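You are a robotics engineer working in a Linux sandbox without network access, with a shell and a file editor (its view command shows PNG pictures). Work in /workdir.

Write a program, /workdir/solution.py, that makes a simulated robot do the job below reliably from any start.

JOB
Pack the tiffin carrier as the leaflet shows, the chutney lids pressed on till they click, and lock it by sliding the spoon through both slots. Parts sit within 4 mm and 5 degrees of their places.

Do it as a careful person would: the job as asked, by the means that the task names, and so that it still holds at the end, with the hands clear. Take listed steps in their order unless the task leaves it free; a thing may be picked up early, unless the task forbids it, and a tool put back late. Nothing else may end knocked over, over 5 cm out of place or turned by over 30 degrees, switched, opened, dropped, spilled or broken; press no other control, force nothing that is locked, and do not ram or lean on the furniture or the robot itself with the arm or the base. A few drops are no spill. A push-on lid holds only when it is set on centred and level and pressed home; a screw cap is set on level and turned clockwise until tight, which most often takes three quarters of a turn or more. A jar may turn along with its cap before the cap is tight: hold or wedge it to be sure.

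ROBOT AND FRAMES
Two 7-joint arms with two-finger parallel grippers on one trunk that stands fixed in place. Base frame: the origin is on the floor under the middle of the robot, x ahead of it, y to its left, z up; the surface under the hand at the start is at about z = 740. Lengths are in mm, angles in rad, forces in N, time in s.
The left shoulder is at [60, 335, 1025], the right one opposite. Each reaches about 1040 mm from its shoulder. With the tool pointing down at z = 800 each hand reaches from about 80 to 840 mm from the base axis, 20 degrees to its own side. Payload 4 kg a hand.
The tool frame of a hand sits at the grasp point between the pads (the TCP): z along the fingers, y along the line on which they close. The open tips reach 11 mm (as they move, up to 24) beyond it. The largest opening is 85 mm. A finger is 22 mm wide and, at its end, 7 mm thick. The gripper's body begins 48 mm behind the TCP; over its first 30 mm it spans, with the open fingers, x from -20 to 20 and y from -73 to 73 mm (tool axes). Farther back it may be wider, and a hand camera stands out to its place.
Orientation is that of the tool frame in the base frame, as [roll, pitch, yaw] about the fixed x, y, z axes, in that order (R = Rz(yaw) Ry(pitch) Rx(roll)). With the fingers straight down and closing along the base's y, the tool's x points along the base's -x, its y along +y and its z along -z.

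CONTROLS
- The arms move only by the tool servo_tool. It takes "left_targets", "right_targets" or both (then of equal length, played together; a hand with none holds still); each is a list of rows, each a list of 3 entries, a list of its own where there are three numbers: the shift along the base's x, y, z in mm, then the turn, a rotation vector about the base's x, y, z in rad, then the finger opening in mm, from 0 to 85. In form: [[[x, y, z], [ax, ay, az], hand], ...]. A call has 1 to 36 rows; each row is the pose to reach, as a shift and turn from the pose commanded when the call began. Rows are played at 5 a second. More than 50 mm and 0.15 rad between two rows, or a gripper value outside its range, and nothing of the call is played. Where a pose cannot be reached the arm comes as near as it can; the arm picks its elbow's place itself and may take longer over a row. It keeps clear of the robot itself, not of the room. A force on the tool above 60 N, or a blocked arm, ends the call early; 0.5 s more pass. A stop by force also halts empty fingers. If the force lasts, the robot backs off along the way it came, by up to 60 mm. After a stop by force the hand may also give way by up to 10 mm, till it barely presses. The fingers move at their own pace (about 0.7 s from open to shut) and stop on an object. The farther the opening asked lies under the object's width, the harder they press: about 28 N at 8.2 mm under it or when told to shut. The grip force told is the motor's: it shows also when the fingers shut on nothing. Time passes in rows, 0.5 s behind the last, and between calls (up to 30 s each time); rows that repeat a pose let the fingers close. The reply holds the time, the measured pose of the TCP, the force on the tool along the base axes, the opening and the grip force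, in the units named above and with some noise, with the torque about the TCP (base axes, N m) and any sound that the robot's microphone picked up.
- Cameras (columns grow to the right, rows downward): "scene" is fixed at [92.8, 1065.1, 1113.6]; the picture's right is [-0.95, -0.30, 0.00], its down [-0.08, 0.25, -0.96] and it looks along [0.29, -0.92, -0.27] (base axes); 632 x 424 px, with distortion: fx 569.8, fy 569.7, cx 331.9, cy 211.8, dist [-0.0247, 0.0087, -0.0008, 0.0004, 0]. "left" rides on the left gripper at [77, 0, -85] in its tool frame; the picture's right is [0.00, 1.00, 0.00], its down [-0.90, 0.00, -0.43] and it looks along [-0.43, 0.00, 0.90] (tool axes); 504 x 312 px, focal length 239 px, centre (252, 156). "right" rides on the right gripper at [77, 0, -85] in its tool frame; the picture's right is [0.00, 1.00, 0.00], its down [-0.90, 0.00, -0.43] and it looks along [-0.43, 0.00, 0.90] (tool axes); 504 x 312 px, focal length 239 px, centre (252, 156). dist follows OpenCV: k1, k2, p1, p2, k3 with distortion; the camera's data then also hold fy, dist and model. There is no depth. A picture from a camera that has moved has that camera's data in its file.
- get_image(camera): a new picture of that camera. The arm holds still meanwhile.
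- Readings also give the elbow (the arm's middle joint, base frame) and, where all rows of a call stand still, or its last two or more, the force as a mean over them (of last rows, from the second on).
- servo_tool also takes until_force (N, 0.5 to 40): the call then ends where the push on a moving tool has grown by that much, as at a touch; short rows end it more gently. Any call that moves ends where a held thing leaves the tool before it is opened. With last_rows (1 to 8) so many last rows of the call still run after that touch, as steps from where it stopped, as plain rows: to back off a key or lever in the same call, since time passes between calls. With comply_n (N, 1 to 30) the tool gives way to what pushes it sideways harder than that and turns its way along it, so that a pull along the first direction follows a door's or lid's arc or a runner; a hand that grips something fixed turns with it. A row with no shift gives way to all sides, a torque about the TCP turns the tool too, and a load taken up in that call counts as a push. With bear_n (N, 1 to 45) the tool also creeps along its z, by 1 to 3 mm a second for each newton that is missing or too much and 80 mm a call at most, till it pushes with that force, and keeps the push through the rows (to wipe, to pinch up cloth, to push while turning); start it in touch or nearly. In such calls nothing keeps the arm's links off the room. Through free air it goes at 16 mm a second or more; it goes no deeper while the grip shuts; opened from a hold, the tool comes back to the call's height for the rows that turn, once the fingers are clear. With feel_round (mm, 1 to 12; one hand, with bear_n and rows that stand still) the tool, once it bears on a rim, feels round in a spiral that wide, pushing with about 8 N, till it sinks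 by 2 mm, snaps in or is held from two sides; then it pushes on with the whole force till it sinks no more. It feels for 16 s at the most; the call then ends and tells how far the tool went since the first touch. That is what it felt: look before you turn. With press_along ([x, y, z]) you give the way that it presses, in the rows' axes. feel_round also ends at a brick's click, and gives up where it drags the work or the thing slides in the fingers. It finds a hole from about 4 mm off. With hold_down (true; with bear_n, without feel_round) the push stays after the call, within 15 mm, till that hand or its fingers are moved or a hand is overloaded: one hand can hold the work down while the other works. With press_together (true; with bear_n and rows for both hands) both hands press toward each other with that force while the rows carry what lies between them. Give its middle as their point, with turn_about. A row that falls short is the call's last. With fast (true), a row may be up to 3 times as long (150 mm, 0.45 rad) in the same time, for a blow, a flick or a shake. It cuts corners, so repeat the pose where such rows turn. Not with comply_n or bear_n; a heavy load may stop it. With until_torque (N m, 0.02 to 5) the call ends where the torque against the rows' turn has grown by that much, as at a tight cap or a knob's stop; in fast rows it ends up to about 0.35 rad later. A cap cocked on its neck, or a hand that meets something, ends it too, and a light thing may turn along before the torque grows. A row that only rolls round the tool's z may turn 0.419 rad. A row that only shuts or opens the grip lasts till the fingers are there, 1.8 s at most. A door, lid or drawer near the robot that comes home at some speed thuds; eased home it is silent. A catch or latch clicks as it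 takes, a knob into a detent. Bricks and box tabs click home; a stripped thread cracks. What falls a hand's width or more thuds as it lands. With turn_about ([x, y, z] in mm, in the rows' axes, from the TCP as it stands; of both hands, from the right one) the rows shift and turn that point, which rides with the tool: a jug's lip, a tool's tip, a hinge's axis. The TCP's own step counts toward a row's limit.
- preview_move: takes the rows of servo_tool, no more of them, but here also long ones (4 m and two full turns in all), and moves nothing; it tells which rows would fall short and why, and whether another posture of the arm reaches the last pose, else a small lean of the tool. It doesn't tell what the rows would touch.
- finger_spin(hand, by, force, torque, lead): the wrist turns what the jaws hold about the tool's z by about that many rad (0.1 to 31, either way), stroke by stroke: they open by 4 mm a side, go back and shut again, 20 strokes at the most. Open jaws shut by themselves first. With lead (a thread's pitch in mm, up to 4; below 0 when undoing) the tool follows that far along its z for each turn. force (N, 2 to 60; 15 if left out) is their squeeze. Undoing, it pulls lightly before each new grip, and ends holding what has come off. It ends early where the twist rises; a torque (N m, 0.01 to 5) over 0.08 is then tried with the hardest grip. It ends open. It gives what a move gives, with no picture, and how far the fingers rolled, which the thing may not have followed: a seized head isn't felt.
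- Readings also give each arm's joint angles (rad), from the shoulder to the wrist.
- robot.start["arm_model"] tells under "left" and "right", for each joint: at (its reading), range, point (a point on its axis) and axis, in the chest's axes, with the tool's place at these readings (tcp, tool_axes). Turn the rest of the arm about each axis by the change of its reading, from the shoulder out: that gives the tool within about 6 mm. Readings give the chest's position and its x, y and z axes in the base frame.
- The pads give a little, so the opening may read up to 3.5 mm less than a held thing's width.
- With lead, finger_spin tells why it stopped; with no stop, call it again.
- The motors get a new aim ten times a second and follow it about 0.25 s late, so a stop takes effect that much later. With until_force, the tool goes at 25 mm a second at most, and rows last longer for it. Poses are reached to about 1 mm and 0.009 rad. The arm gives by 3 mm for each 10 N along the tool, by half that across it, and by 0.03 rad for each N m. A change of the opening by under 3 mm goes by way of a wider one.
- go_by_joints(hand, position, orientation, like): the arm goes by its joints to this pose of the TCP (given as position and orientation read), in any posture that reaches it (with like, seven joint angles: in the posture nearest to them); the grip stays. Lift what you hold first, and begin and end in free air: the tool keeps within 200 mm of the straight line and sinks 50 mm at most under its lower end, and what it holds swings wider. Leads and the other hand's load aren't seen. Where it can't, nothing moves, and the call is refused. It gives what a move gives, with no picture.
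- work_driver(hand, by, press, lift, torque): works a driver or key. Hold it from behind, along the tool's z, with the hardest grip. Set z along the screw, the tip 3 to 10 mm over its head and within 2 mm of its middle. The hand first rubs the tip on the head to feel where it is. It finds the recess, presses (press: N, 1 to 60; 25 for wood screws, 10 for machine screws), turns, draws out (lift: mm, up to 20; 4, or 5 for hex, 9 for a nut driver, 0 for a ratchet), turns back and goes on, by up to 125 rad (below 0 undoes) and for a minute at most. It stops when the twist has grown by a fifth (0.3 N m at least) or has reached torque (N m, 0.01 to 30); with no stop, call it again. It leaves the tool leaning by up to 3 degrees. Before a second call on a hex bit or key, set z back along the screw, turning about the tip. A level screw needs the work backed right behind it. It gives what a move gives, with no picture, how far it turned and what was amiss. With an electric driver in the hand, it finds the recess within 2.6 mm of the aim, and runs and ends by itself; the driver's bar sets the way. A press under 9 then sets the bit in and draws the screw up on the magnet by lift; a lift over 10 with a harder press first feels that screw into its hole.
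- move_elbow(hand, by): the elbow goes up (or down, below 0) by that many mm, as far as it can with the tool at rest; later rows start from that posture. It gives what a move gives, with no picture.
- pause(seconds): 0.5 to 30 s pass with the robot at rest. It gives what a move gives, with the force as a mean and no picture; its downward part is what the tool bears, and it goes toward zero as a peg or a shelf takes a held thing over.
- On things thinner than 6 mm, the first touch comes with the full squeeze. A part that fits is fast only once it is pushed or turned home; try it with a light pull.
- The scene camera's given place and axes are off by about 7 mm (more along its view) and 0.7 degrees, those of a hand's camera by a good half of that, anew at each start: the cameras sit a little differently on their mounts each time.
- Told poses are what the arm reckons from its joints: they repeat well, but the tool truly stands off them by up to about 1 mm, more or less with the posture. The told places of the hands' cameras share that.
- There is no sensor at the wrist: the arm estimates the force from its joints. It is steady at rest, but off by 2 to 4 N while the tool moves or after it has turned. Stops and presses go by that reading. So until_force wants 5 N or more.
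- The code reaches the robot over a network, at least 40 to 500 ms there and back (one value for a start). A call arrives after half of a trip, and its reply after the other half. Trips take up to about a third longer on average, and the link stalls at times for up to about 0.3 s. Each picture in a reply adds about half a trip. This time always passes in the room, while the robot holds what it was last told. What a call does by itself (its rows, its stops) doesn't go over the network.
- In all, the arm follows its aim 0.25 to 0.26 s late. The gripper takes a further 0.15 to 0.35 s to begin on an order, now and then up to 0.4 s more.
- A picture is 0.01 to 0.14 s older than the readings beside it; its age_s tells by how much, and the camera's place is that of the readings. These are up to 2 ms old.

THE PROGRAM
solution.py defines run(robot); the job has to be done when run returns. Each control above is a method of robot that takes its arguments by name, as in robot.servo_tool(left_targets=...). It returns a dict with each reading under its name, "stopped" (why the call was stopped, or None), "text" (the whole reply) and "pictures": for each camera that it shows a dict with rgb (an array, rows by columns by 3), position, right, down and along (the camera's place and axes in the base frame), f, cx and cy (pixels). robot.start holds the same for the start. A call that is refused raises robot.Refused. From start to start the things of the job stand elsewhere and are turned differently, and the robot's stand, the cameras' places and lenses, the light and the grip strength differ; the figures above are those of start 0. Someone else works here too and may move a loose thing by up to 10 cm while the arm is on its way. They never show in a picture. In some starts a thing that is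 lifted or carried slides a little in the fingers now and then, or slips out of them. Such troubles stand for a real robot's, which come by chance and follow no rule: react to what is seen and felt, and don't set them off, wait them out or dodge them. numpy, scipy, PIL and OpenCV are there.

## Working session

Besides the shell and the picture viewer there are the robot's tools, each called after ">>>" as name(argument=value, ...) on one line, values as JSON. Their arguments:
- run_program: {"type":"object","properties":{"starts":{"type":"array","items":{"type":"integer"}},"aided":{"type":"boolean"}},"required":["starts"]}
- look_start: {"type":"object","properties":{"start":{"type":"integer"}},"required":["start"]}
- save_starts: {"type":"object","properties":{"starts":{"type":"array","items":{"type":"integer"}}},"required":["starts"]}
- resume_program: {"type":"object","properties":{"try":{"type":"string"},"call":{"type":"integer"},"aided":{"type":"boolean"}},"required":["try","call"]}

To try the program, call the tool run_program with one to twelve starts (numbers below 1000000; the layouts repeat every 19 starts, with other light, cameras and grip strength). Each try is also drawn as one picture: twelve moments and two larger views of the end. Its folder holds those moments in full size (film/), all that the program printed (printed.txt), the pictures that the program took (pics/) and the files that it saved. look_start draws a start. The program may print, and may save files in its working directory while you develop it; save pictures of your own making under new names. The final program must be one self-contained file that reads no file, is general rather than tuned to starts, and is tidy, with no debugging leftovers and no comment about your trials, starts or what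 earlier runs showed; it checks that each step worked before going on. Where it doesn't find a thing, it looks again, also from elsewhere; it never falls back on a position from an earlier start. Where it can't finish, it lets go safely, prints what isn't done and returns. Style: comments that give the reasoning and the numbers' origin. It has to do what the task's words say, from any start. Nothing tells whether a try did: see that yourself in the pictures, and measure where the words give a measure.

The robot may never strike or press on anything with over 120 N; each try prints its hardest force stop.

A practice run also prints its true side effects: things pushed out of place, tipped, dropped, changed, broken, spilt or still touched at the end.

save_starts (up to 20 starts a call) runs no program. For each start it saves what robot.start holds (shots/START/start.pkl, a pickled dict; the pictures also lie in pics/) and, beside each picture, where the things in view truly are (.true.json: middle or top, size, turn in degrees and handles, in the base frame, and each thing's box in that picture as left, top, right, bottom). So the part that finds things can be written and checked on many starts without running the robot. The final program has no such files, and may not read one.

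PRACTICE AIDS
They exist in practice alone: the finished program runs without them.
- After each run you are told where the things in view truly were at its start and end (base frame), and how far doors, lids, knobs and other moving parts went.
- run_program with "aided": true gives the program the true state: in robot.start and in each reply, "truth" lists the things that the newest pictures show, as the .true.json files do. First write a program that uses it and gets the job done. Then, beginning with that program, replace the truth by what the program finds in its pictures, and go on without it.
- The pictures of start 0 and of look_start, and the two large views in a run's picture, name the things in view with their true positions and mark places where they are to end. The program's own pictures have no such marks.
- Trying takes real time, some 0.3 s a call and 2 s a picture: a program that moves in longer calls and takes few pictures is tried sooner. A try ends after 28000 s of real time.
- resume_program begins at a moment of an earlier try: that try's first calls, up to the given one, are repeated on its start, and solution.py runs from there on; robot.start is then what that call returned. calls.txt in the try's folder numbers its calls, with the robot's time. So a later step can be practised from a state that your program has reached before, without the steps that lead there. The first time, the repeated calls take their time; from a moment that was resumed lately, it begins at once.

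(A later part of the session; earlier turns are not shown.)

>>> run_program(starts=[2000,2001,2002,2003,2004,2005,2006,2007,2008,2009,2010,2011])

```text
start 2000: the program ran to its end; ended at 2415 s after 1136 calls; force stops 0; side effects: none; picture: runs/030_start2000/film.png
truly, at the start (base frame, mm): tiffin frame middle [573.0, 219.0, 845.0], turned -94.0 degrees; red-banded tin middle [574.0, 420.0, 772.0], turned -90.0 degrees; yellow-banded tin middle [424.0, 590.0, 772.0], turned -90.0 degrees; green-banded tin middle [424.0, 420.0, 772.0], turned -90.0 degrees; fried pakoda middle [402.0, 212.0, 752.0], turned -150.0 degrees; fried pakoda middle [471.0, -241.0, 752.0], turned 123.0 degrees; fried pakoda middle [383.0, 65.0, 756.0], turned -16.0 degrees; fried pakoda middle [476.0, -87.0, 756.0], turned 6.0 degrees; fried pakoda middle [331.0, 282.0, 752.0], turned 103.0 degrees; fried pakoda middle [465.0, 8.0, 756.0], turned 160.0 degrees; hard-boiled egg middle [679.0, -54.0, 760.0], turned -57.0 degrees; hard-boiled egg middle [361.0, -261.0, 760.0], turned 45.0 degrees; mint chutney pot middle [525.0, 78.0, 760.0], turned 146.0 degrees; tomato chutney pot middle [542.0, -239.0, 756.0], turned -2.0 degrees; tiffin lid middle [574.0, 590.0, 755.0], turned -90.0 degrees; locking spoon middle [601.0, -43.0, 757.0], turned -90.0 degrees
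truly, at the end (base frame, mm): tiffin frame middle [573.0, 219.0, 845.0], turned -94.0 degrees; red-banded tin middle [573.0, 220.0, 774.0], turned -95.0 degrees; yellow-banded tin middle [574.0, 219.0, 826.0], turned -94.0 degrees; green-banded tin middle [573.0, 220.0, 878.0], turned -94.0 degrees; tiffin lid middle [573.0, 220.0, 913.0], turned -94.0 degrees; locking spoon middle [571.0, 199.0, 925.0], turned -93.0 degrees; folded yellow t-shirt middle [533.0, -509.0, 770.0], turned -89.0 degrees; red tray middle [499.0, 505.0, 746.0], turned -90.0 degrees; folded yellow t-shirt middle [537.0, -505.0, 750.0], turned -91.0 degrees

start 2001: the program ran to its end; ended at 1960 s after 1009 calls; force stops 0; side effects: none; picture: runs/030_start2001/film.png
truly, at the start (base frame, mm): tiffin frame middle [558.0, 176.0, 845.0], turned -95.0 degrees; red-banded tin middle [598.0, 365.0, 772.0], turned -91.0 degrees; yellow-banded tin middle [450.0, 537.0, 772.0], turned -91.0 degrees; green-banded tin middle [448.0, 367.0, 772.0], turned -91.0 degrees; fried pakoda middle [676.0, 178.0, 752.0], turned -8.0 degrees; fried pakoda middle [419.0, -6.0, 756.0], turned 70.0 degrees; fried pakoda middle [404.0, 91.0, 752.0], turned 84.0 degrees; fried pakoda middle [585.0, -68.0, 756.0], turned 48.0 degrees; fried pakoda middle [418.0, 222.0, 752.0], turned -138.0 degrees; fried pakoda middle [726.0, -139.0, 752.0], turned 78.0 degrees; hard-boiled egg middle [510.0, -185.0, 764.0], turned 98.0 degrees; hard-boiled egg middle [413.0, -268.0, 760.0], turned -117.0 degrees; mint chutney pot middle [356.0, -116.0, 756.0], turned 18.0 degrees; tomato chutney pot middle [504.0, -303.0, 756.0], turned -10.0 degrees; tiffin lid middle [600.0, 535.0, 755.0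], turned -91.0 degrees; locking spoon middle [651.0, -94.0, 757.0], turned -90.0 degrees
truly, at the end (base frame, mm): tiffin frame middle [558.0, 175.0, 845.0], turned -92.0 degrees; red-banded tin middle [557.0, 176.0, 774.0], turned -92.0 degrees; yellow-banded tin middle [557.0, 175.0, 826.0], turned -91.0 degrees; green-banded tin middle [558.0, 176.0, 878.0], turned -92.0 degrees; tiffin lid middle [558.0, 176.0, 913.0], turned -92.0 degrees; locking spoon middle [557.0, 157.0, 925.0], turned -92.0 degrees; folded yellow t-shirt middle [583.0, -559.0, 770.0], turned -89.0 degrees; red tray middle [524.0, 451.0, 746.0], turned -91.0 degrees; folded yellow t-shirt middle [587.0, -555.0, 750.0], turned -91.0 degrees

start 2002: the program ran to its end; ended at 1860 s after 1103 calls; force stops 0; side effects: none; picture: runs/030_start2002/film.png
truly, at the start (base frame, mm): tiffin frame middle [463.0, 228.0, 845.0], turned -90.0 degrees; red-banded tin middle [524.0, 420.0, 772.0], turned -90.0 degrees; yellow-banded tin middle [374.0, 590.0, 772.0], turned -90.0 degrees; green-banded tin middle [374.0, 420.0, 772.0], turned -90.0 degrees; fried pakoda middle [575.0, 173.0, 752.0], turned -53.0 degrees; fried pakoda middle [259.0, 278.0, 752.0], turned 140.0 degrees; fried pakoda middle [400.0, -247.0, 752.0], turned 110.0 degrees; fried pakoda middle [441.0, 0.0, 756.0], turned 123.0 degrees; fried pakoda middle [346.0, 232.0, 752.0], turned -70.0 degrees; fried pakoda middle [344.0, -304.0, 752.0], turned -84.0 degrees; hard-boiled egg middle [345.0, -142.0, 764.0], turned -90.0 degrees; hard-boiled egg middle [363.0, -65.0, 764.0], turned -116.0 degrees; mint chutney pot middle [274.0, 23.0, 756.0], turned -136.0 degrees; tomato chutney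 pot middle [280.0, 197.0, 756.0], turned -165.0 degrees; tiffin lid middle [524.0, 590.0, 755.0], turned -90.0 degrees; locking spoon middle [551.0, -43.0, 757.0], turned -90.0 degrees
truly, at the end (base frame, mm): tiffin frame middle [463.0, 228.0, 845.0], turned -90.0 degrees; red-banded tin middle [464.0, 229.0, 774.0], turned -90.0 degrees; yellow-banded tin middle [464.0, 227.0, 826.0], turned -90.0 degrees; green-banded tin middle [465.0, 229.0, 878.0], turned -90.0 degrees; tiffin lid middle [463.0, 229.0, 913.0], turned -89.0 degrees; locking spoon middle [464.0, 208.0, 925.0], turned -89.0 degrees; folded yellow t-shirt middle [483.0, -509.0, 770.0], turned -89.0 degrees; red tray middle [449.0, 505.0, 746.0], turned -90.0 degrees; folded yellow t-shirt middle [487.0, -505.0, 750.0], turned -91.0 degrees

start 2003: the program ran to its end; ended at 1908 s after 1002 calls; force stops 0; side effects: none; picture: runs/030_start2003/film.png
truly, at the start (base frame, mm): tiffin frame middle [505.0, 52.0, 845.0], turned -90.0 degrees; red-banded tin middle [574.0, 270.0, 772.0], turned -90.0 degrees; yellow-banded tin middle [424.0, 440.0, 772.0], turned -90.0 degrees; green-banded tin middle [424.0, 270.0, 772.0], turned -90.0 degrees; fried pakoda middle [368.0, 52.0, 752.0], turned 25.0 degrees; fried pakoda middle [411.0, -73.0, 756.0], turned -78.0 degrees; fried pakoda middle [319.0, -197.0, 752.0], turned 92.0 degrees; fried pakoda middle [628.0, 29.0, 752.0], turned 106.0 degrees; fried pakoda middle [378.0, -8.0, 752.0], turned 65.0 degrees; fried pakoda middle [310.0, -115.0, 752.0], turned 41.0 degrees; hard-boiled egg middle [455.0, -406.0, 760.0], turned -113.0 degrees; hard-boiled egg middle [516.0, -319.0, 764.0], turned -6.0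 degrees; mint chutney pot middle [537.0, -85.0, 760.0], turned -90.0 degrees; tomato chutney pot middle [674.0, -231.0, 756.0], turned -71.0 degrees; tiffin lid middle [574.0, 440.0, 755.0], turned -90.0 degrees; locking spoon middle [601.0, -193.0, 757.0], turned -90.0 degrees
truly, at the end (base frame, mm): tiffin frame middle [505.0, 52.0, 845.0], turned -90.0 degrees; red-banded tin middle [505.0, 52.0, 774.0], turned -89.0 degrees; yellow-banded tin middle [505.0, 52.0, 826.0], turned -89.0 degrees; green-banded tin middle [505.0, 52.0, 878.0], turned -90.0 degrees; tiffin lid middle [506.0, 52.0, 913.0], turned -89.0 degrees; locking spoon middle [505.0, 31.0, 925.0], turned -90.0 degrees; folded yellow t-shirt middle [534.0, -659.0, 770.0], turned -89.0 degrees; folded yellow t-shirt middle [537.0, -655.0, 750.0], turned -91.0 degrees; red tray middle [499.0, 355.0, 746.0], turned -90.0 degrees
the red pot lid is not where it was

start 2004: the program ran to its end; ended at 2234 s after 1115 calls; force stops 0; side effects: none; picture: runs/030_start2004/film.png
truly, at the start (base frame, mm): tiffin frame middle [406.0, 211.0, 845.0], turned -96.0 degrees; red-banded tin middle [474.0, 420.0, 772.0], turned -90.0 degrees; yellow-banded tin middle [324.0, 590.0, 772.0], turned -90.0 degrees; green-banded tin middle [324.0, 420.0, 772.0], turned -90.0 degrees; fried pakoda middle [291.0, 67.0, 756.0], turned -90.0 degrees; fried pakoda middle [439.0, -253.0, 752.0], turned -14.0 degrees; fried pakoda middle [218.0, -27.0, 752.0], turned -167.0 degrees; fried pakoda middle [364.0, 20.0, 756.0], turned -147.0 degrees; fried pakoda middle [633.0, -39.0, 752.0], turned 87.0 degrees; fried pakoda middle [227.0, -91.0, 752.0], turned 126.0 degrees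; hard-boiled egg middle [227.0, -174.0, 761.0], turned 9.0 degrees; hard-boiled egg middle [367.0, -142.0, 764.0], turned -90.0 degrees; mint chutney pot middle [360.0, -254.0, 756.0], turned -79.0 degrees; tomato chutney pot middle [279.0, 215.0, 756.0], turned 14.0 degrees; tiffin lid middle [474.0, 590.0, 755.0], turned -90.0 degrees; locking spoon middle [501.0, -43.0, 757.0], turned -90.0 degrees
truly, at the end (base frame, mm): tiffin frame middle [406.0, 211.0, 845.0], turned -96.0 degrees; red-banded tin middle [405.0, 210.0, 774.0], turned -95.0 degrees; yellow-banded tin middle [406.0, 209.0, 826.0], turned -95.0 degrees; green-banded tin middle [406.0, 209.0, 878.0], turned -96.0 degrees; tiffin lid middle [405.0, 211.0, 913.0], turned -96.0 degrees; locking spoon middle [404.0, 192.0, 925.0], turned -96.0 degrees; folded yellow t-shirt middle [433.0, -509.0, 770.0], turned -89.0 degrees; folded yellow t-shirt middle [437.0, -505.0, 750.0], turned -91.0 degrees; red tray middle [399.0, 505.0, 746.0], turned -90.0 degrees

start 2005: the program ran to its end; ended at 2189 s after 1091 calls; force stops 0; side effects: none; picture: runs/030_start2005/film.png
truly, at the start (base frame, mm): tiffin frame middle [491.0, 220.0, 845.0], turned 111.0 degrees; red-banded tin middle [568.0, 423.0, 772.0], turned -90.0 degrees; yellow-banded tin middle [419.0, 593.0, 772.0], turned -90.0 degrees; green-banded tin middle [418.0, 423.0, 772.0], turned -90.0 degrees; fried pakoda middle [348.0, 289.0, 752.0], turned 37.0 degrees; fried pakoda middle [467.0, -144.0, 756.0], turned 90.0 degrees; fried pakoda middle [542.0, -132.0, 756.0], turned -95.0 degrees; fried pakoda middle [323.0, 7.0, 752.0], turned -40.0 degrees; fried pakoda middle [630.0, 258.0,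 752.0], turned 69.0 degrees; fried pakoda middle [414.0, -70.0, 756.0], turned -38.0 degrees; hard-boiled egg middle [395.0, -142.0, 764.0], turned -90.0 degrees; hard-boiled egg middle [680.0, -62.0, 760.0], turned -73.0 degrees; mint chutney pot middle [526.0, 79.0, 760.0], turned -5.0 degrees; tomato chutney pot middle [399.0, -253.0, 756.0], turned -166.0 degrees; tiffin lid middle [569.0, 593.0, 755.0], turned -90.0 degrees; locking spoon middle [601.0, -43.0, 757.0], turned -90.0 degrees
truly, at the end (base frame, mm): tiffin frame middle [491.0, 220.0, 845.0], turned 111.0 degrees; red-banded tin middle [492.0, 220.0, 774.0], turned -69.0 degrees; yellow-banded tin middle [491.0, 220.0, 826.0], turned -69.0 degrees; green-banded tin middle [491.0, 222.0, 878.0], turned -69.0 degrees; tiffin lid middle [491.0, 221.0, 913.0], turned -69.0 degrees; locking spoon middle [498.0, 203.0, 925.0], turned -69.0 degrees; folded yellow t-shirt middle [533.0, -509.0, 770.0], turned -89.0 degrees; red tray middle [493.0, 508.0, 746.0], turned -90.0 degrees; folded yellow t-shirt middle [537.0, -505.0, 750.0], turned -91.0 degrees

start 2006: the program ran to its end; ended at 1860 s after 1062 calls; force stops 0; side effects: none; picture: runs/030_start2006/film.png
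truly, at the start (base frame, mm): tiffin frame middle [411.0, 108.0, 845.0], turned -80.0 degrees; red-banded tin middle [456.0, 308.0, 772.0], turned -93.0 degrees; yellow-banded tin middle [316.0, 487.0, 772.0], turned -93.0 degrees; green-banded tin middle [306.0, 317.0, 772.0], turned -93.0 degrees; fried pakoda middle [252.0, 132.0, 752.0], turned -67.0 degrees; fried pakoda middle [529.0, 45.0, 752.0], turned 1.0 degrees; fried pakoda middle [577.0, -147.0, 752.0], turned 95.0 degrees; fried pakoda middle [289.0, -193.0, 756.0], turned 174.0 degrees; fried pakoda middle [353.0, -93.0, 756.0], turned 178.0 degrees; fried pakoda middle [287.0, -63.0, 756.0], turned -7.0 degrees; hard-boiled egg middle [567.0, -216.0, 760.0], turned 168.0 degrees; hard-boiled egg middle [367.0, -242.0, 764.0], turned -90.0 degrees; mint chutney pot middle [552.0, -350.0, 756.0], turned 148.0 degrees; tomato chutney pot middle [425.0, -63.0, 760.0], turned -113.0 degrees; tiffin lid middle [465.0, 478.0, 755.0], turned -93.0 degrees; locking spoon middle [501.0, -143.0, 757.0], turned -90.0 degrees
truly, at the end (base frame, mm): tiffin frame middle [411.0, 108.0, 845.0], turned -80.0 degrees; red-banded tin middle [412.0, 108.0, 774.0], turned -81.0 degrees; yellow-banded tin middle [411.0, 109.0, 826.0], turned -80.0 degrees; green-banded tin middle [412.0, 109.0, 878.0], turned -79.0 degrees; tiffin lid middle [411.0, 107.0, 913.0], turned -80.0 degrees; locking spoon middle [415.0, 90.0, 925.0], turned -81.0 degrees; folded yellow t-shirt middle [433.0, -609.0, 770.0], turned -89.0 degrees; folded yellow t-shirt middle [437.0, -605.0, 750.0], turned -91.0 degrees; red tray middle [386.0, 398.0, 746.0], turned -93.0 degrees
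no green pot is to be seen

start 2007: the program ran to its end; ended at 2076 s after 1023 calls; force stops 0; side effects: none; picture: runs/030_start2007/film.png
truly, at the start (base frame, mm): tiffin frame middle [401.0, 154.0, 845.0], turned 0.0 degrees; red-banded tin middle [524.0, 370.0, 772.0], turned -90.0 degrees; yellow-banded tin middle [374.0, 540.0, 772.0], turned -90.0 degrees; green-banded tin middle [374.0, 370.0, 772.0], turned -90.0 degrees; fried pakoda middle [294.0, 210.0, 752.0], turned -78.0 degrees; fried pakoda middle [549.0, 132.0, 752.0], turned 106.0 degrees; fried pakoda middle [284.0, -245.0, 752.0], turned 102.0 degrees; fried pakoda middle [378.0, -45.0, 756.0], turned 138.0 degrees; fried pakoda middle [562.0, 213.0, 752.0], turned 22.0 degrees; fried pakoda middle [270.0, -169.0, 752.0], turned -11.0 degrees; hard-boiled egg middle [727.0, -189.0, 760.0], turned 81.0 degrees; hard-boiled egg middle [275.0, -58.0, 760.0], turned -40.0 degrees; mint chutney pot middle [466.0, -30.0, 760.0], turned -173.0 degrees; tomato chutney pot middle [392.0, -311.0, 756.0], turned -22.0 degrees; tiffin lid middle [524.0, 540.0, 755.0], turned -90.0 degrees; locking spoon middle [551.0, -94.0, 757.0], turned -90.0 degrees
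truly, at the end (base frame, mm): tiffin frame middle [401.0, 154.0, 845.0], turned 0.0 degrees; red-banded tin middle [402.0, 155.0, 774.0], turned -180.0 degrees; yellow-banded tin middle [401.0, 154.0, 826.0], turned 180.0 degrees; green-banded tin middle [400.0, 154.0, 878.0], turned 179.0 degrees; tiffin lid middle [400.0, 154.0, 913.0], turned 180.0 degrees; locking spoon middle [381.0, 153.0, 925.0], turned 179.0 degrees; folded yellow t-shirt middle [483.0, -559.0, 770.0], turned -89.0 degrees; folded yellow t-shirt middle [487.0, -555.0, 750.0], turned -91.0 degrees; red tray middle [449.0, 455.0, 746.0], turned -90.0 degrees

start 2008: the program ran to its end; ended at 1334 s after 612 calls; force stops 0; side effects: none; picture: runs/030_start2008/film.png
truly, at the start (base frame, mm): tiffin frame middle [412.0, 180.0, 845.0], turned -91.0 degrees; red-banded tin middle [514.0, 372.0, 772.0], turned -88.0 degrees; yellow-banded tin middle [358.0, 536.0, 772.0], turned -88.0 degrees; green-banded tin middle [365.0, 367.0, 772.0], turned -88.0 degrees; fried pakoda middle [575.0, 154.0, 752.0], turned 171.0 degrees; fried pakoda middle [392.0, 24.0, 756.0], turned -19.0 degrees; fried pakoda middle [465.0, -198.0, 756.0], turned 46.0 degrees; fried pakoda middle [384.0, -356.0, 752.0], turned -35.0 degrees; fried pakoda middle [294.0, 103.0, 752.0], turned -136.0 degrees; fried pakoda middle [679.0, -182.0, 752.0], turned -161.0 degrees; hard-boiled egg middle [456.0, 31.0, 764.0], turned 99.0 degrees; hard-boiled egg middle [620.0, -296.0, 760.0], turned 17.0 degrees; mint chutney pot middle [273.0, -5.0, 756.0], turned 28.0 degrees; tomato chutney pot middle [392.0, -136.0, 760.0], turned 70.0 degrees; tiffin lid middle [508.0, 542.0, 755.0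], turned -88.0 degrees; locking spoon middle [551.0, -94.0, 757.0], turned -90.0 degrees
truly, at the end (base frame, mm): tiffin frame middle [412.0, 180.0, 845.0], turned -91.0 degrees; red-banded tin middle [413.0, 181.0, 774.0], turned -91.0 degrees; yellow-banded tin middle [358.0, 536.0, 772.0], turned -88.0 degrees; green-banded tin middle [365.0, 367.0, 772.0], turned -88.0 degrees; fried pakoda middle [391.0, 145.0, 764.0], turned -121.0 degrees; fried pakoda middle [368.0, 182.0, 764.0], turned 177.0 degrees; fried pakoda middle [434.0, 219.0, 764.0], turned 64.0 degrees; fried pakoda middle [391.0, 218.0, 764.0], turned 114.0 degrees; fried pakoda middle [438.0, 143.0, 764.0], turned -47.0 degrees; fried pakoda middle [456.0, 181.0, 764.0], turned -4.0 degrees; hard-boiled egg middle [456.0, 31.0, 764.0], turned 99.0 degrees; hard-boiled egg middle [620.0, -296.0, 760.0], turned 17.0 degrees; mint chutney pot middle [273.0, -5.0, 756.0], turned 28.0 degrees; tomato chutney pot middle [392.0, -136.0, 760.0], turned 70.0 degrees; tiffin lid middle [508.0, 542.0, 755.0], turned -88.0 degrees; locking spoon middle [551.0, -94.0, 757.0], turned -90.0 degrees
a pakoda is not in its place
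a pakoda is not in its place
a pakoda is not in its place
a pakoda is not in its place
a pakoda is not in its place
a pakoda is not in its place
Not done: pakodas in it, yellow tin on it, eggs in it, green tin on it, chutney pots in it, lid on the green pot, lid on the red pot, tiffin lid on top, spoon through the slots, spoon pushed home

start 2009: the program ran to its end; ended at 2277 s after 1074 calls; force stops 0; side effects: none; picture: runs/030_start2009/film.png
truly, at the start (base frame, mm): tiffin frame middle [455.0, 216.0, 845.0], turned -87.0 degrees; red-banded tin middle [498.0, 410.0, 772.0], turned -90.0 degrees; yellow-banded tin middle [347.0, 580.0, 772.0], turned -90.0 degrees; green-banded tin middle [348.0, 410.0, 772.0], turned -90.0 degrees; fried pakoda middle [567.0, 269.0, 752.0], turned -87.0 degrees; fried pakoda middle [443.0, -263.0, 752.0], turned 173.0 degrees; fried pakoda middle [272.0, 29.0, 752.0], turned -140.0 degrees; fried pakoda middle [625.0, -105.0, 752.0], turned -100.0 degrees; fried pakoda middle [403.0, 7.0, 756.0], turned 178.0 degrees; fried pakoda middle [401.0, -142.0, 756.0], turned 102.0 degrees; hard-boiled egg middle [345.0, -142.0, 764.0], turned -90.0 degrees; hard-boiled egg middle [350.0, -258.0, 760.0], turned 130.0 degrees; mint chutney pot middle [317.0, 165.0, 756.0], turned 129.0 degrees; tomato chutney pot middle [407.0, -70.0, 760.0], turned 65.0 degrees; tiffin lid middle [497.0, 580.0, 755.0], turned -90.0 degrees; locking spoon middle [551.0, -44.0, 757.0], turned -90.0 degrees
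truly, at the end (base frame, mm): tiffin frame middle [455.0, 217.0, 845.0], turned -87.0 degrees; red-banded tin middle [455.0, 216.0, 774.0], turned -88.0 degrees; yellow-banded tin middle [455.0, 216.0, 826.0], turned -87.0 degrees; green-banded tin middle [455.0, 217.0, 878.0], turned -88.0 degrees; tiffin lid middle [455.0, 217.0, 913.0], turned -87.0 degrees; locking spoon middle [455.0, 196.0, 925.0], turned -88.0 degrees; folded yellow t-shirt middle [483.0, -509.0, 770.0], turned -89.0 degrees; red tray middle [422.0, 495.0, 746.0], turned -90.0 degrees; folded yellow t-shirt middle [487.0, -505.0, 750.0], turned -91.0 degrees
the left arm has wound itself up

start 2010: the program ran to its end; ended at 2090 s after 1116 calls; force stops 0; side effects: none; picture: runs/030_start2010/film.png
truly, at the start (base frame, mm): tiffin frame middle [527.0, 162.0, 845.0], turned -87.0 degrees; red-banded tin middle [574.0, 370.0, 772.0], turned -90.0 degrees; yellow-banded tin middle [424.0, 540.0, 772.0], turned -90.0 degrees; green-banded tin middle [424.0, 370.0, 772.0], turned -90.0 degrees; fried pakoda middle [366.0, 221.0, 752.0], turned -2.0 degrees; fried pakoda middle [331.0, -188.0, 752.0], turned 117.0 degrees; fried pakoda middle [469.0, -203.0, 756.0], turned 46.0 degrees; fried pakoda middle [737.0, -181.0, 752.0], turned 125.0 degrees; fried pakoda middle [453.0, -43.0, 756.0], turned 178.0 degrees; fried pakoda middle [351.0, -308.0, 752.0], turned -145.0 degrees; hard-boiled egg middle [384.0, 21.0, 764.0], turned -146.0 degrees; hard-boiled egg middle [539.0, -312.0, 760.0], turned 13.0 degrees; mint chutney pot middle [339.0, 104.0, 756.0], turned 14.0 degrees; tomato chutney pot middle [485.0, 28.0, 760.0], turned 23.0 degrees;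 tiffin lid middle [574.0, 540.0, 755.0], turned -90.0 degrees; locking spoon middle [601.0, -94.0, 757.0], turned -90.0 degrees
truly, at the end (base frame, mm): tiffin frame middle [527.0, 162.0, 845.0], turned -87.0 degrees; red-banded tin middle [527.0, 162.0, 774.0], turned -86.0 degrees; yellow-banded tin middle [527.0, 162.0, 826.0], turned -86.0 degrees; green-banded tin middle [527.0, 163.0, 878.0], turned -86.0 degrees; tiffin lid middle [527.0, 162.0, 913.0], turned -87.0 degrees; locking spoon middle [526.0, 143.0, 925.0], turned -87.0 degrees; folded yellow t-shirt middle [533.0, -559.0, 770.0], turned -89.0 degrees; red tray middle [499.0, 455.0, 746.0], turned -90.0 degrees; folded yellow t-shirt middle [537.0, -555.0, 750.0], turned -91.0 degrees

start 2011: the program ran to its end; ended at 1805 s after 997 calls; force stops 0; side effects: none; picture: runs/030_start2011/film.png
truly, at the start (base frame, mm): tiffin frame middle [357.0, 70.0, 845.0], turned 78.0 degrees; red-banded tin middle [474.0, 270.0, 772.0], turned -90.0 degrees; yellow-banded tin middle [324.0, 440.0, 772.0], turned -90.0 degrees; green-banded tin middle [324.0, 270.0, 772.0], turned -90.0 degrees; fried pakoda middle [226.0, 65.0, 752.0], turned 173.0 degrees; fried pakoda middle [232.0, 5.0, 752.0], turned -25.0 degrees; fried pakoda middle [589.0, -215.0, 752.0], turned -44.0 degrees; fried pakoda middle [500.0, 129.0, 752.0], turned -122.0 degrees; fried pakoda middle [378.0, -393.0, 752.0], turned 125.0 degrees; fried pakoda middle [469.0, -406.0, 752.0], turned 10.0 degrees; hard-boiled egg middle [254.0, -390.0, 760.0], turned -152.0 degrees; hard-boiled egg middle [366.0, -102.0, 764.0], turned 158.0 degrees; mint chutney pot middle [437.0, -85.0, 760.0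], turned -90.0 degrees; tomato chutney pot middle [360.0, -174.0, 760.0], turned 115.0 degrees; tiffin lid middle [474.0, 440.0, 755.0], turned -90.0 degrees; locking spoon middle [501.0, -193.0, 757.0], turned -90.0 degrees
truly, at the end (base frame, mm): tiffin frame middle [357.0, 70.0, 845.0], turned 78.0 degrees; red-banded tin middle [357.0, 70.0, 774.0], turned -103.0 degrees; yellow-banded tin middle [358.0, 72.0, 826.0], turned -102.0 degrees; green-banded tin middle [357.0, 71.0, 878.0], turned -102.0 degrees; tiffin lid middle [358.0, 70.0, 913.0], turned -103.0 degrees; locking spoon middle [353.0, 51.0, 925.0], turned -102.0 degrees; folded yellow t-shirt middle [434.0, -659.0, 770.0], turned -89.0 degrees; folded yellow t-shirt middle [437.0, -655.0, 750.0], turned -91.0 degrees; red tray middle [399.0, 355.0, 746.0], turned -90.0 degrees
the fingers met something above the pakoda
```

```bash
cd /workdir; cat dev/pv.py; cat dev/sheet2.py; ls runs/030_start2008/pics | wc -l; python dev/sheet2.py 030_start2008 'F[38:78]' 8 0.5 a; cat src/g_colour.py | sed -n 1,106p
```

```text
# views of a hook-free run
import glob,json,sys,time
for f in sorted(glob.glob('/workdir/src/*.py')): exec(compile(open(f).read(),f,'exec'))
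np.set_printoptions(precision=1,suppress=True,linewidth=200)
def files(run): return [f for f in sorted(glob.glob(f'/workdir/runs/{run}/pics/*.png'),key=lambda f:int(f.split('/')[-1].split('_')[0])) if '/000_' not in f]
def view(f,mount=MOUNT,w=85.1):
    d=json.load(open(f[:-4]+'.json'));d['rgb']=cv2.imread(f)[...,::-1];v=View(d,w,mount);v.name=f.split('/')[-1][:-4];return v
def calib(run):
    F=files(run);V=[view(f) for f in F[:14]];M={}
    M['right'],sheet=calibrate(V[:7],find_leaflet(V[:4]));M['left'],sheet=calibrate(V[7:],sheet)
    return M,V,sheet
def pic(run,M,n,w=85.1):
    f=[f for f in files(run) if int(f.split('/')[-1].split('_')[0])==n][0];return view(f,M['left' if 'left' in f else 'right'],w)
import sys,glob,cv2,numpy as np
run,sel=sys.argv[1],sys.argv[2];cols=int(sys.argv[3]) if len(sys.argv)>3 else 4;sc=float(sys.argv[4]) if len(sys.argv)>4 else 1;out=sys.argv[5] if len(sys.argv)>5 else 'a'
F=[f for f in sorted(glob.glob(f'/workdir/runs/{run}/pics/*.png'),key=lambda f:int(f.split('/')[-1].split('_')[0])) if '/000_' not in f]
print(len(F));F=eval(sel);T=[]
for f in F:
    a=cv2.resize(cv2.imread(f),None,fx=sc,fy=sc,interpolation=cv2.INTER_AREA);cv2.putText(a,f.split('/')[-1][:-4],(3,14),0,.5,(255,0,255),2);T.append(a)
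T+=[T[0]*0]*(-len(T)%cols)
cv2.imwrite(f'/workdir/tmp/{out}.png',np.vstack([np.hstack(T[i:i+cols]) for i in range(0,len(T),cols)]))
220
107
# ---------------------------------------------------------------- the coloured parts

TINTS = {"pakoda": (0.42, 0.5), "egg": (0.31, 0.17), "red": (0.75, -0.05), "green": (-0.54, 0.32)}
POT_RADIUS, POT_HEIGHT, CAP_RADIUS, CAP_HEIGHT, CAP_SEAT = 22.4, 32.0, 26.0, 10.0, 24.5
EGG_DIPS = (2 * DEG, 20 * DEG)  # the slopes at which an egg comes to rest
# All pakodas have the same lumps; this hull was fitted to their outlines from all sides.
PAKODA_LUMPS = np.array([
    (11.2, 2.6, 0), (12.5, -2.6, 0.2), (0, 9.1, 0.3), (-12.5, -6.1, 0.4), (-1.4, -11.2, 0.4), (7.4, 7.3, 0.4),
    (11.2, -7.1, 0.6), (-5, 8.4, 0.7), (-13.4, -0.5, 0.7), (-10.2, -10.5, 1.5), (14.4, -1.8, 3.1), (13, 4.6, 3.4),
    (-11.9, 6.5, 3.7), (-4.9, -13.2, 4), (-5.7, 11.5, 4.7), (6.9, -14, 5), (-16.1, 1.9, 5.9), (-13.1, -8.3, 6.1),
    (9.7, -13.5, 6.7), (12.9, -10.3, 7.1), (6.9, -14.7, 7.6), (5.5, 13.9, 7.7), (9, 12.6, 8.9), (-11.6, 9.8, 9.2),
    (-4.1, 13.8, 9.4), (-16, -0.1, 10), (-8.6, -12.1, 10), (15.9, 3, 10.4), (6.5, 14.2, 10.8), (16, -5, 11.7),
    (11, -12.3, 11.9), (-13.8, 6.9, 12.3), (-1.3, -13.7, 12.3), (-13, -6, 13.2), (-14.5, -1.9, 14.1),
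    (9.6, 10.3, 14.2), (-5.3, 12.5, 14.6), (15.3, 2.4, 14.9), (-10.1, 8.8, 16), (1.8, 12.6, 16.1),
    (-12.8, 3.4, 16.3), (-2.8, -9.5, 19), (3.7, -10, 19.5), (8.1, -6.4, 19.6), (6.2, 4.3, 20.5), (-4.3, 4.8, 21.7),
    (-5.7, -2.4, 22.2), (-3.6, -0.3, 23.6)])
PAKODA_MIDDLE = 12 * Z
UPRIGHT_GAP = 0.56  # pixels between hull and edges in a tin: about 0.4 if it stands, 0.7 if it has toppled


def lathe(*profile):
    """Points on a round thing, given (radius, z) pairs."""
    return np.concatenate([ring(radius, z)[:, 0] for radius, z in profile])


def pakoda_surface(steps):
    """Points on the hull's faces, so many steps to an edge."""
    shares = np.array([(a, b, steps - a - b) for a in range(steps + 1) for b in range(steps + 1 - a)]) / steps
    return np.unique((shares @ PAKODA_LUMPS[ConvexHull(PAKODA_LUMPS).simplices]).reshape(-1, 3).round(3), axis=0)


def pakoda_outline(view, middle):
    """The planes through the camera that touch a pakoda, one every 5 degrees: their normals
    and their distances from its supposed middle."""
    ray, radii = middle - view.camera.p, np.arange(6, 25, 0.2)
    outward = np.array([level(angle)[:2] for angle in angles(180, 5)[1:]]) @ np.linalg.svd(ray[None])[2][1:]
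    pixels = view.project(middle + outward[:, None] * radii[:, None])
    tint = sample(view.tinted(TINTS["pakoda"]).rgb[..., 0], pixels, cv2.INTER_CUBIC)
    shade = np.sqrt(sample(view.rgb, pixels, cv2.INTER_CUBIC).clip(0) + 8)
    # Its edge is where the tint fades and the contrast peaks, in step with the neighbouring rays.
    fading = np.maximum(-gaussian_filter1d(tint, 4, axis=1, order=1), 0)
    edge = fading * np.linalg.norm(gaussian_filter1d(shade, 1.5, axis=1, order=1), axis=2)
    edge /= edge.max(1, keepdims=True) + 1e-9
    edge = np.prod([gaussian_filter(edge, blur, mode=("wrap", "nearest")) for blur in ((0.7, 1), (3, 8))], axis=0)
    reach = (outward * radii[edge.argmax(1), None] @ outward.T).max(0)
    normals = unit(outward - ray * reach[:, None] / (ray @ ray))
    return normals, -normals @ ray


def best_fits(outlines, turns, count=1):
    """Those of the turns that best bring the hull onto the outlines, and the least mean gap."""
    gaps = np.fft.rfft([[reach - (normals @ R @ PAKODA_LUMPS.T).max(1) for normals, reach in outlines] for R in turns])
    gaps[..., :2] = 0  # these harmonics stand for its distance and its place
    misfits = abs(np.fft.irfft(gaps)).mean((1, 2))
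    return turns[np.argsort(misfits)[:count]], misfits.min()


def toppling(views, middle, margin):
    """How a pakoda is turned if it has toppled; None unless that fits better than upright by this factor."""
    outlines = [pakoda_outline(view, middle) for view in views]
    upright_misfit = best_fits(outlines, turn(angles(180, 1)[:, None] * Z))[1]
    if upright_misfit < 0.22:  # no more than the outline's own scatter
        return None
    random = np.random.default_rng(0)
    turns = Rotation.from_quat(random.normal(size=(12000, 4))).as_matrix()
    for count, spread in ((30, 0.07), (10, 0.03)):
        nearly = best_fits(outlines, turns, count)[0]
        turns = (turn(random.normal(0, spread, (100, 3))) @ nearly[:, None]).reshape(-1, 3, 3)
    (best,), misfit = best_fits(outlines, turns)
    return best if misfit < upright_misfit / margin and is_toppled(Pose(R=best)) else None


def lying(view, middle, R, floor):
    """The pose of a toppled pakoda that is turned so, near this middle."""
    lumps = (PAKODA_LUMPS - PAKODA_MIDDLE) @ R.T
    guess = Pose([*middle[:2], floor - lumps[:, 2].min()])
    found = fit_edges([view, view.tinted(TINTS["pakoda"])], silhouette(lumps), guess, [3, 3, 0.01, 1e-4, 1e-4, 1e-4])
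    return Pose(found.p - R @ PAKODA_MIDDLE, R)


def is_toppled(pose):
    return pose.R[2, 2] < np.cos(30 * DEG)


def egg_surface():
    """Its origin is its middle, x runs to its pointed end."""
    along, around = np.meshgrid(np.linspace(0, np.pi, 25), np.linspace(0, 2 * np.pi, 24, endpoint=False))
    radius = 21 * np.sin(along) * (1 - 0.08 * np.cos(along))
    return np.dstack([27.4 * np.cos(along), radius * np.cos(around), radius * np.sin(around)]).reshape(-1, 3)


def find_patches(views, tint, z, smallest, largest):
    """Middles of the patches of a tint, seen on a level plane, whose radius lies in this range."""
    places = np.dstack(np.meshgrid(np.arange(120, 860, 2), np.arange(-620, 760, 2), z)).astype(float)
    amount = sum(sample(view.tinted(tint).rgb[..., 0] * view.clear, view.project(places)) for view in views)
    count = sum(view.sees(places).astype(int) for view in views)
    mask = (amount > 50 * np.maximum(count, 1)).astype(np.uint8)
    outlines, family = cv2.findContours(mask, cv2.RETR_CCOMP, cv2.CHAIN_APPROX_SIMPLE)
    for k, outline in enumerate(outlines):  # a highlight makes a hole
        if family[0, k, 3] >= 0 and cv2.contourArea(outline) < 500:
            cv2.drawContours(mask, outlines, k, 1, -1)
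    radius = 2 * cv2.GaussianBlur(cv2.distanceTransform(mask, cv2.DIST_L2, 5), (0, 0), 1)
    peaks = (radius == cv2.dilate(radius, np.ones((19, 19)))) & (radius > smallest) & (radius < largest)
    return places[peaks]
```

```bash
cd /workdir && cat src/h_parts.py
```

```text
# ---------------------------------------------------------------- the parts and how to hold them

ROUND = np.inf
FINGER_FLOOR = DIVIDER_TOP + 1  # how deep the fingers may go in a tin with dividers
Grip = namedtuple("Grip", "cost hand width")  # `hand` is the tool's pose in the part's axes


def corner_drop(pitch, aside):
    """How far a leaning pad's lowest corner lies below a point on its lower edge."""
    return abs(np.sin(pitch)) * (11 - np.sign(pitch) * aside)


def lean_cost(pitch, roll):
    return (pitch / (18 * DEG)) ** 2 + (roll / (7 * DEG)) ** 2


def pinch(point, width, bite, yaw, pitch=0.0, roll=0.0, cost=0.0, aside=None):
    """A grip on a point with the pads' lowest corner `bite` below it. The point lies `aside`
    of the pads' middle; if they lean, then toward that corner."""
    if aside is None:
        aside = np.clip(15 * pitch, -6, 6)
    depth = (bite - corner_drop(pitch, aside)) / np.cos(pitch)
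    hand = hand_pose(point, yaw, pitch, roll) @ Pose([-aside, 0, depth - tip_reach(width)])
    return Grip(cost + lean_cost(pitch, roll), hand, width)


def angles(limit, step):
    return np.arange(-limit, limit + 1, step) * DEG


def tin_grips():
    """By the wall, a quarter turn from the lugs, so that the hand clears the uprights."""
    wall = (TIN_RADIUS + TIN_BORE) / 2
    return [pinch((0, y, TIN_HEIGHT - 12), TIN_RADIUS - TIN_BORE, 16, yaw, pitch, cost=10 * abs(pitch), aside=0)
            for y in (-wall, wall) for yaw in (0, np.pi) for pitch in angles(20, 10)]


def lump_pinch(skin, edge, yaw, pitch, roll, aside, cost):
    """A grip on a pakoda with the pads' lower edges, which pass its middle `edge` above its foot."""
    hand = hand_pose(edge * Z, yaw, pitch, roll)
    x, y, z = (hand.inv @ skin).T
    y = y[(abs(x + aside) < 11) & (z < 0)]
    return pinch(hand @ ((y.min() + y.max()) / 2 * Y), round(np.ptp(y)), corner_drop(pitch, aside),
                 yaw, pitch, roll, cost, aside)


def pakoda_grips():
    """As high as will hold, since the dividers stop the fingers and it drops the rest of the way;
    above 11 mm the dome is squeezed out. Inside the tin's wall the fingers only fit across its
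    short side, or nearly; the other grips are for setting it aside."""
    skews = [(skew, 7.5, (-4, 0, 4)) for skew in angles(15, 5)]
    skews += [(skew * DEG, 15, [0]) for skew in (-75, -60, -45, -30, 30, 45, 60, 75, 90)]
    skin = pakoda_surface(8)
    return [lump_pinch(skin, edge, side + skew, pitch, 0, aside,
                       min(3, (skew / (8 * DEG)) ** 2) + (aside / 5) ** 2 + 12 * (edge > 8))
            for side in (0, np.pi) for edge in (10.5, 7.5, 5.5) for skew, step, asides in skews
            for pitch in angles(45, step) for aside in asides if aside * pitch >= 0]


def egg_grips(bite):
    """End to end, or nearly: beside an egg the tin has no room for a finger."""
    return [pinch((0, 0, 0), 2 * np.hypot(20.5 * np.sin(skew), 27 * np.cos(skew)), bite, side + skew, pitch, roll,
                  (skew / (20 * DEG)) ** 2)
            for side in (-np.pi / 2, np.pi / 2) for skew in angles(80, 10) for pitch in angles(24, 8)
            for roll in angles(10, 5) if abs(skew) < 45 * DEG or not roll]


def spoon_grips():
    """Close to the bowl, so that the tip gets through both slots before the fingers meet the
    upright. There a rest leaves room only for a corner of the pads. The shallow grip is for
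    a spoon that lies flat."""
    ways = [(67.5, 8, 30, 0), (67.5, 7, 25, 5), (67.5, 6, 20, 10), (67.5, 4.8, 15, 20), (54, 3, 0, 40)]
    return [pinch(x * X, 2 * BAR_HALF_WIDTH, bite, yaw, side * lean * DEG,
                  aside=side * 11 * np.sign(lean), cost=cost + 4 * yaw)
            for x, bite, lean, cost in ways for yaw, side in ((0, -1), (np.pi, 1))]


def round_grips(radius, z, bite, most_pitch):
    return [pinch(z * Z, 2 * radius, bite, 0, pitch, cost=8 * abs(pitch)) for pitch in angles(most_pitch, 8)]


class Part:
    """One loose thing: its looks, its shape, the ways to hold it and where it was last seen.

    `turns` is the number of yaws in which it looks the same.
    `squeeze` is the force to hold it with; `nudges` are the ways to shift it within a tin.
    """

    def __init__(self, name, surface, turns, grips=(), model=None, tint=None, squeeze=30.0, nudges=()):
        self.name, self.surface, self.turns, self.squeeze = name, surface, turns, squeeze
        self.model, self.tint = model or silhouette(surface), TINTS.get(tint)
        self.grips, self.nudges = (sorted(ways, key=lambda grip: grip.cost) for ways in (grips, nudges or grips))
        self.spins = [Pose.flat((0, 0, 0), yaw) for yaw in (angles(180, 15)[1:] if turns == ROUND else [0])]
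        self.radius = apart(surface, 0).max()
        self.bottom, self.top = surface[:, 2].min(), surface[:, 2].max()
        self.least_score = 0.4 if tint else 0.15
        self.finger_floor = 0.0  # of a tin: how deep the fingers may go in it
        self.failed_grips = []
        self.pose = None

    def shown_in(self, views, pose):
        """Those of the views that would show most of it at this pose, prepared for its tint."""
        views = [view for view in views if view.sees(pose @ self.surface[::7]).mean() > 0.3]
        return [view.tinted(self.tint) for view in views] if self.tint else views

    def sight(self, views, guess, span, sweep, rise=0.2):
        """Search within `span` and `sweep` of a guess, then refine. Returns pose and score."""
        views = self.shown_in(views, guess)
        if not views:
            return guess, 0.0
        step = 2.0
        sweep = min(sweep, np.pi / self.turns)
        yaws = np.linspace(-sweep, sweep, 1 + 2 * int(np.ceil(sweep * self.radius / (1.6 * step))))
        pose = search_edges(views, self.model, guess, span, step, yaws)[0]
        return self.refine(views, pose, [4, 4, rise, 0.001, 0.001, 0.001 if self.turns == ROUND else 0.1])

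    def refine(self, views, guess, slack, pivot=0 * Z):
        pose = fit_edges(views, self.model, guess, slack, pivot=pivot)
        return pose, search_edges(views, self.model, pose, 0, 1.0, blur=1.0)[1]

    def sight_leaning(self, view, pose, score):
        """A steel part that was dropped may lean on something. Improve on a level sighting, if so."""
        def leant(lean):
            """With its lowest point on the floor, and its top where the level sighting shows it."""
            R = turn(lean) @ pose.R
            rise = -((self.surface - self.top * Z) @ R[2]).min()
            top = view.on_plane(view.project(pose @ (self.top * Z)), pose.p + rise * Z)
            return search_edges([view], self.model, Pose(top - self.top * R[:, 2], R), 8, 2, angles(10, 2.5))

        guesses = sorted((leant(lean * level(angle)) for lean in (0.1, 0.25, 0.4) for angle in angles(180, 30)[1:]),
                         key=score_of)[-4:]
        for _ in range(2):
            guesses = [self.refine([view], guess, [3, 3, 8, 0.15, 0.15, 0.03], self.top * Z) for guess, _ in guesses]
        leaning, better = max(guesses, key=score_of)
        if better > score + 0.03 and leaning.tilt > 3 * DEG and leaning.p[2] > pose.p[2] + 1:
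            return leaning, better
        return pose, score

    def colouring(self, view, pose):
        """How much of its tint shows where it would be at this pose, from 0 to 1."""
        inside = view.covered(pose @ self.surface) & view.clear > 0
        return view.tinted(self.tint).rgb[inside, 0].sum() / 120 / max(1, inside.sum())

    def sight_shaded(self, view, guess):
        """Refine a sighting in a tin. There a part's shaded side shows little colour, so the plain
        edges count. If they fit badly, the other yaws are tried. Returns the pose and the gap."""
        def fit(yaw):
            pose = fit_edges([view], self.model, guess @ Pose.flat(0 * Z, yaw), slack, (1.5, 1.5, 1, 1))
            return pose, edge_gap(view, self.model, pose)

        slack = [2, 2, 3, 0.001, 0.001, 0.001 if self.turns == ROUND else 0.3]
        pose, gap = fit(0)
        if gap > UPRIGHT_GAP and self.name == "pakoda":
            turned = min(map(fit, angles(180, 15)[1:]), key=score_of)
            if turned[1] < 0.7 * gap:
                return turned
        return pose, gap

    def sight_held(self, view, guess):
        """Like `sight`, between the fingers, where it may have slid down. They shade a coloured
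        part, so its plain edges count too."""
        views = [view, view.tinted(self.tint)] if self.tint else [view]
        if self.model is spoon_model:  # too thin for its size to tell its height
            return self.refine(views, guess, [0.05, 0.5, 0.05, 1e-4, 1e-4, 0.02])
        # Any farther down, it would have left the pads. Steel that stood on a tray's rim sits higher.
        rises = range(-6, 1) if self.tint else range(-12, 9)
        slid = max((search_edges(views, self.model, guess + rise * Z, 0, 1) for rise in rises), key=score_of)[0]
        if not self.tint:  # the pads hold it in place, but it may swing about them
            return self.refine(views, slid, [0.2, 0.05, 3, 0.01, 0.05, 0.05], slid.inv @ view.tool.p)
        # A small part's size tells its distance poorly, so height and place are not both left free.
        return max(self.refine(views, slid, [0.05, 0.05, 3, 0.001, 0.001, 0.001]),
                   self.refine(views, guess, [3, 3, 0.05, 0.001, 0.001, 0.001]), key=score_of)


def make_frame():
    heights = np.arange(6, UPRIGHT_TOP + 1, 4.0)
    halves = np.interp(heights, [197, UPRIGHT_TOP], [UPRIGHT_HALF, 4])
    uprights = [(x, half * share, z) for z, half in zip(heights, halves)
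                for share in (0, 0.5, 1) for x in (UPRIGHT_IN, UPRIGHT_OUT)]
    surface = np.concatenate([np.unique(mirrored([uprights], X, Y), axis=0), lathe((FRAME_RADIUS, 8))])
    return Part("frame", surface, 2, model=frame_model)


def make_tin(colour):
    wall = lathe(*[(TIN_BORE, z) for z in (26, 36, 46, TIN_HEIGHT)],
                 *[(TIN_RADIUS, z) for z in (0, 14, 28, 42, TIN_HEIGHT)])
    tin = Part(colour + " tin", np.concatenate([wall, lug_edges(LUG_TOP)[::2, 0]]), 2, tin_grips(), tin_model(colour))
    tin.finger_floor = FINGER_FLOOR if DIVIDERS[colour] else 0.0
    return tin


def make_cover():
    surface = np.concatenate([lathe((TIN_RADIUS, 0), (TIN_RADIUS, COVER_TOP), (KNOB_RADIUS, KNOB_TOP)),
                              lug_edges(COVER_TOP)[::2, 0]])
    grips = [pinch(15 * Z, 2 * KNOB_RADIUS, 6, yaw, pitch) for yaw in angles(180, 30)[1:] for pitch in angles(16, 8)]
    return Part("tiffin lid", surface, 2, grips, cover_model)


def make_pakoda():
    """Food gets less than half the squeeze that steel does, so as not to crush it."""
    return Part("pakoda", pakoda_surface(2), 1, pakoda_grips(), silhouette(PAKODA_LUMPS), "pakoda", 13)


def pakoda_bounce(held):
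    """How a pakoda moves as it lands. Pinched by its two widest lumps it hangs askew and rolls
    off to the side; fingers that lean toward its front miss those lumps."""
    side, yaw = (np.interp(held.R[2, 0], [0.1, 0.3], ends) for ends in ([3.1, 0.6], [2.5 * DEG, -1 * DEG]))
    return Pose.flat((0.3, side, 0), yaw)


def make_toppled(pakoda, axes, swing):
    """A stand-in for a toppled pakoda, in level axes at its middle whose x points to its top.
    Its grips are for tipping that x up by `swing`."""
    surface = axes.inv @ pakoda.pose @ pakoda.surface
    grips = [pinch(0 * Z, round(np.ptp(surface @ level(np.pi / 2 + skew))), bite, yaw + skew, pitch, aside=0,
                   cost=lean_cost(pitch + side * swing, skew * np.sin(swing)) + 12 - bite)
             for yaw, side in ((0, 1), (np.pi, -1)) for skew in angles(90, 15) for pitch in angles(55, 10)
             for bite in (4.5, 8, 10, 12) if bite > corner_drop(pitch, 0) + 2 * np.cos(pitch)]
    lump = Part("pakoda", surface, 1, grips, tint="pakoda", squeeze=pakoda.squeeze)
    lump.pose, lump.least_score = axes, 0.25
    return lump


def make_egg():
    return Part("egg", egg_surface(), 1, egg_grips(6), tint="egg", squeeze=14, nudges=egg_grips(2))


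def make_pot(colour):
    surface = lathe((20.5, 0), (22.1, 2.5), (22.2, 12), (22.3, 22), (POT_RADIUS, POT_HEIGHT))
    return Part(colour + " pot", surface, ROUND, round_grips(POT_RADIUS, 23, 8, 24), tint=colour, squeeze=18)


def make_cap(colour):
    surface = lathe((CAP_RADIUS, 0), (CAP_RADIUS, 5), (CAP_RADIUS, CAP_HEIGHT))
    return Part(colour + " pot lid", surface, ROUND, round_grips(CAP_RADIUS, 6, 4.5, 16), tint=colour)


def make_spoon():
    surface = np.concatenate([spoon_model(100 * Z)[:, 0], lathe((8, -BOWL_DEPTH)) + BOWL_X * X])
    return Part("spoon", surface, 1, spoon_grips(), spoon_model)
```

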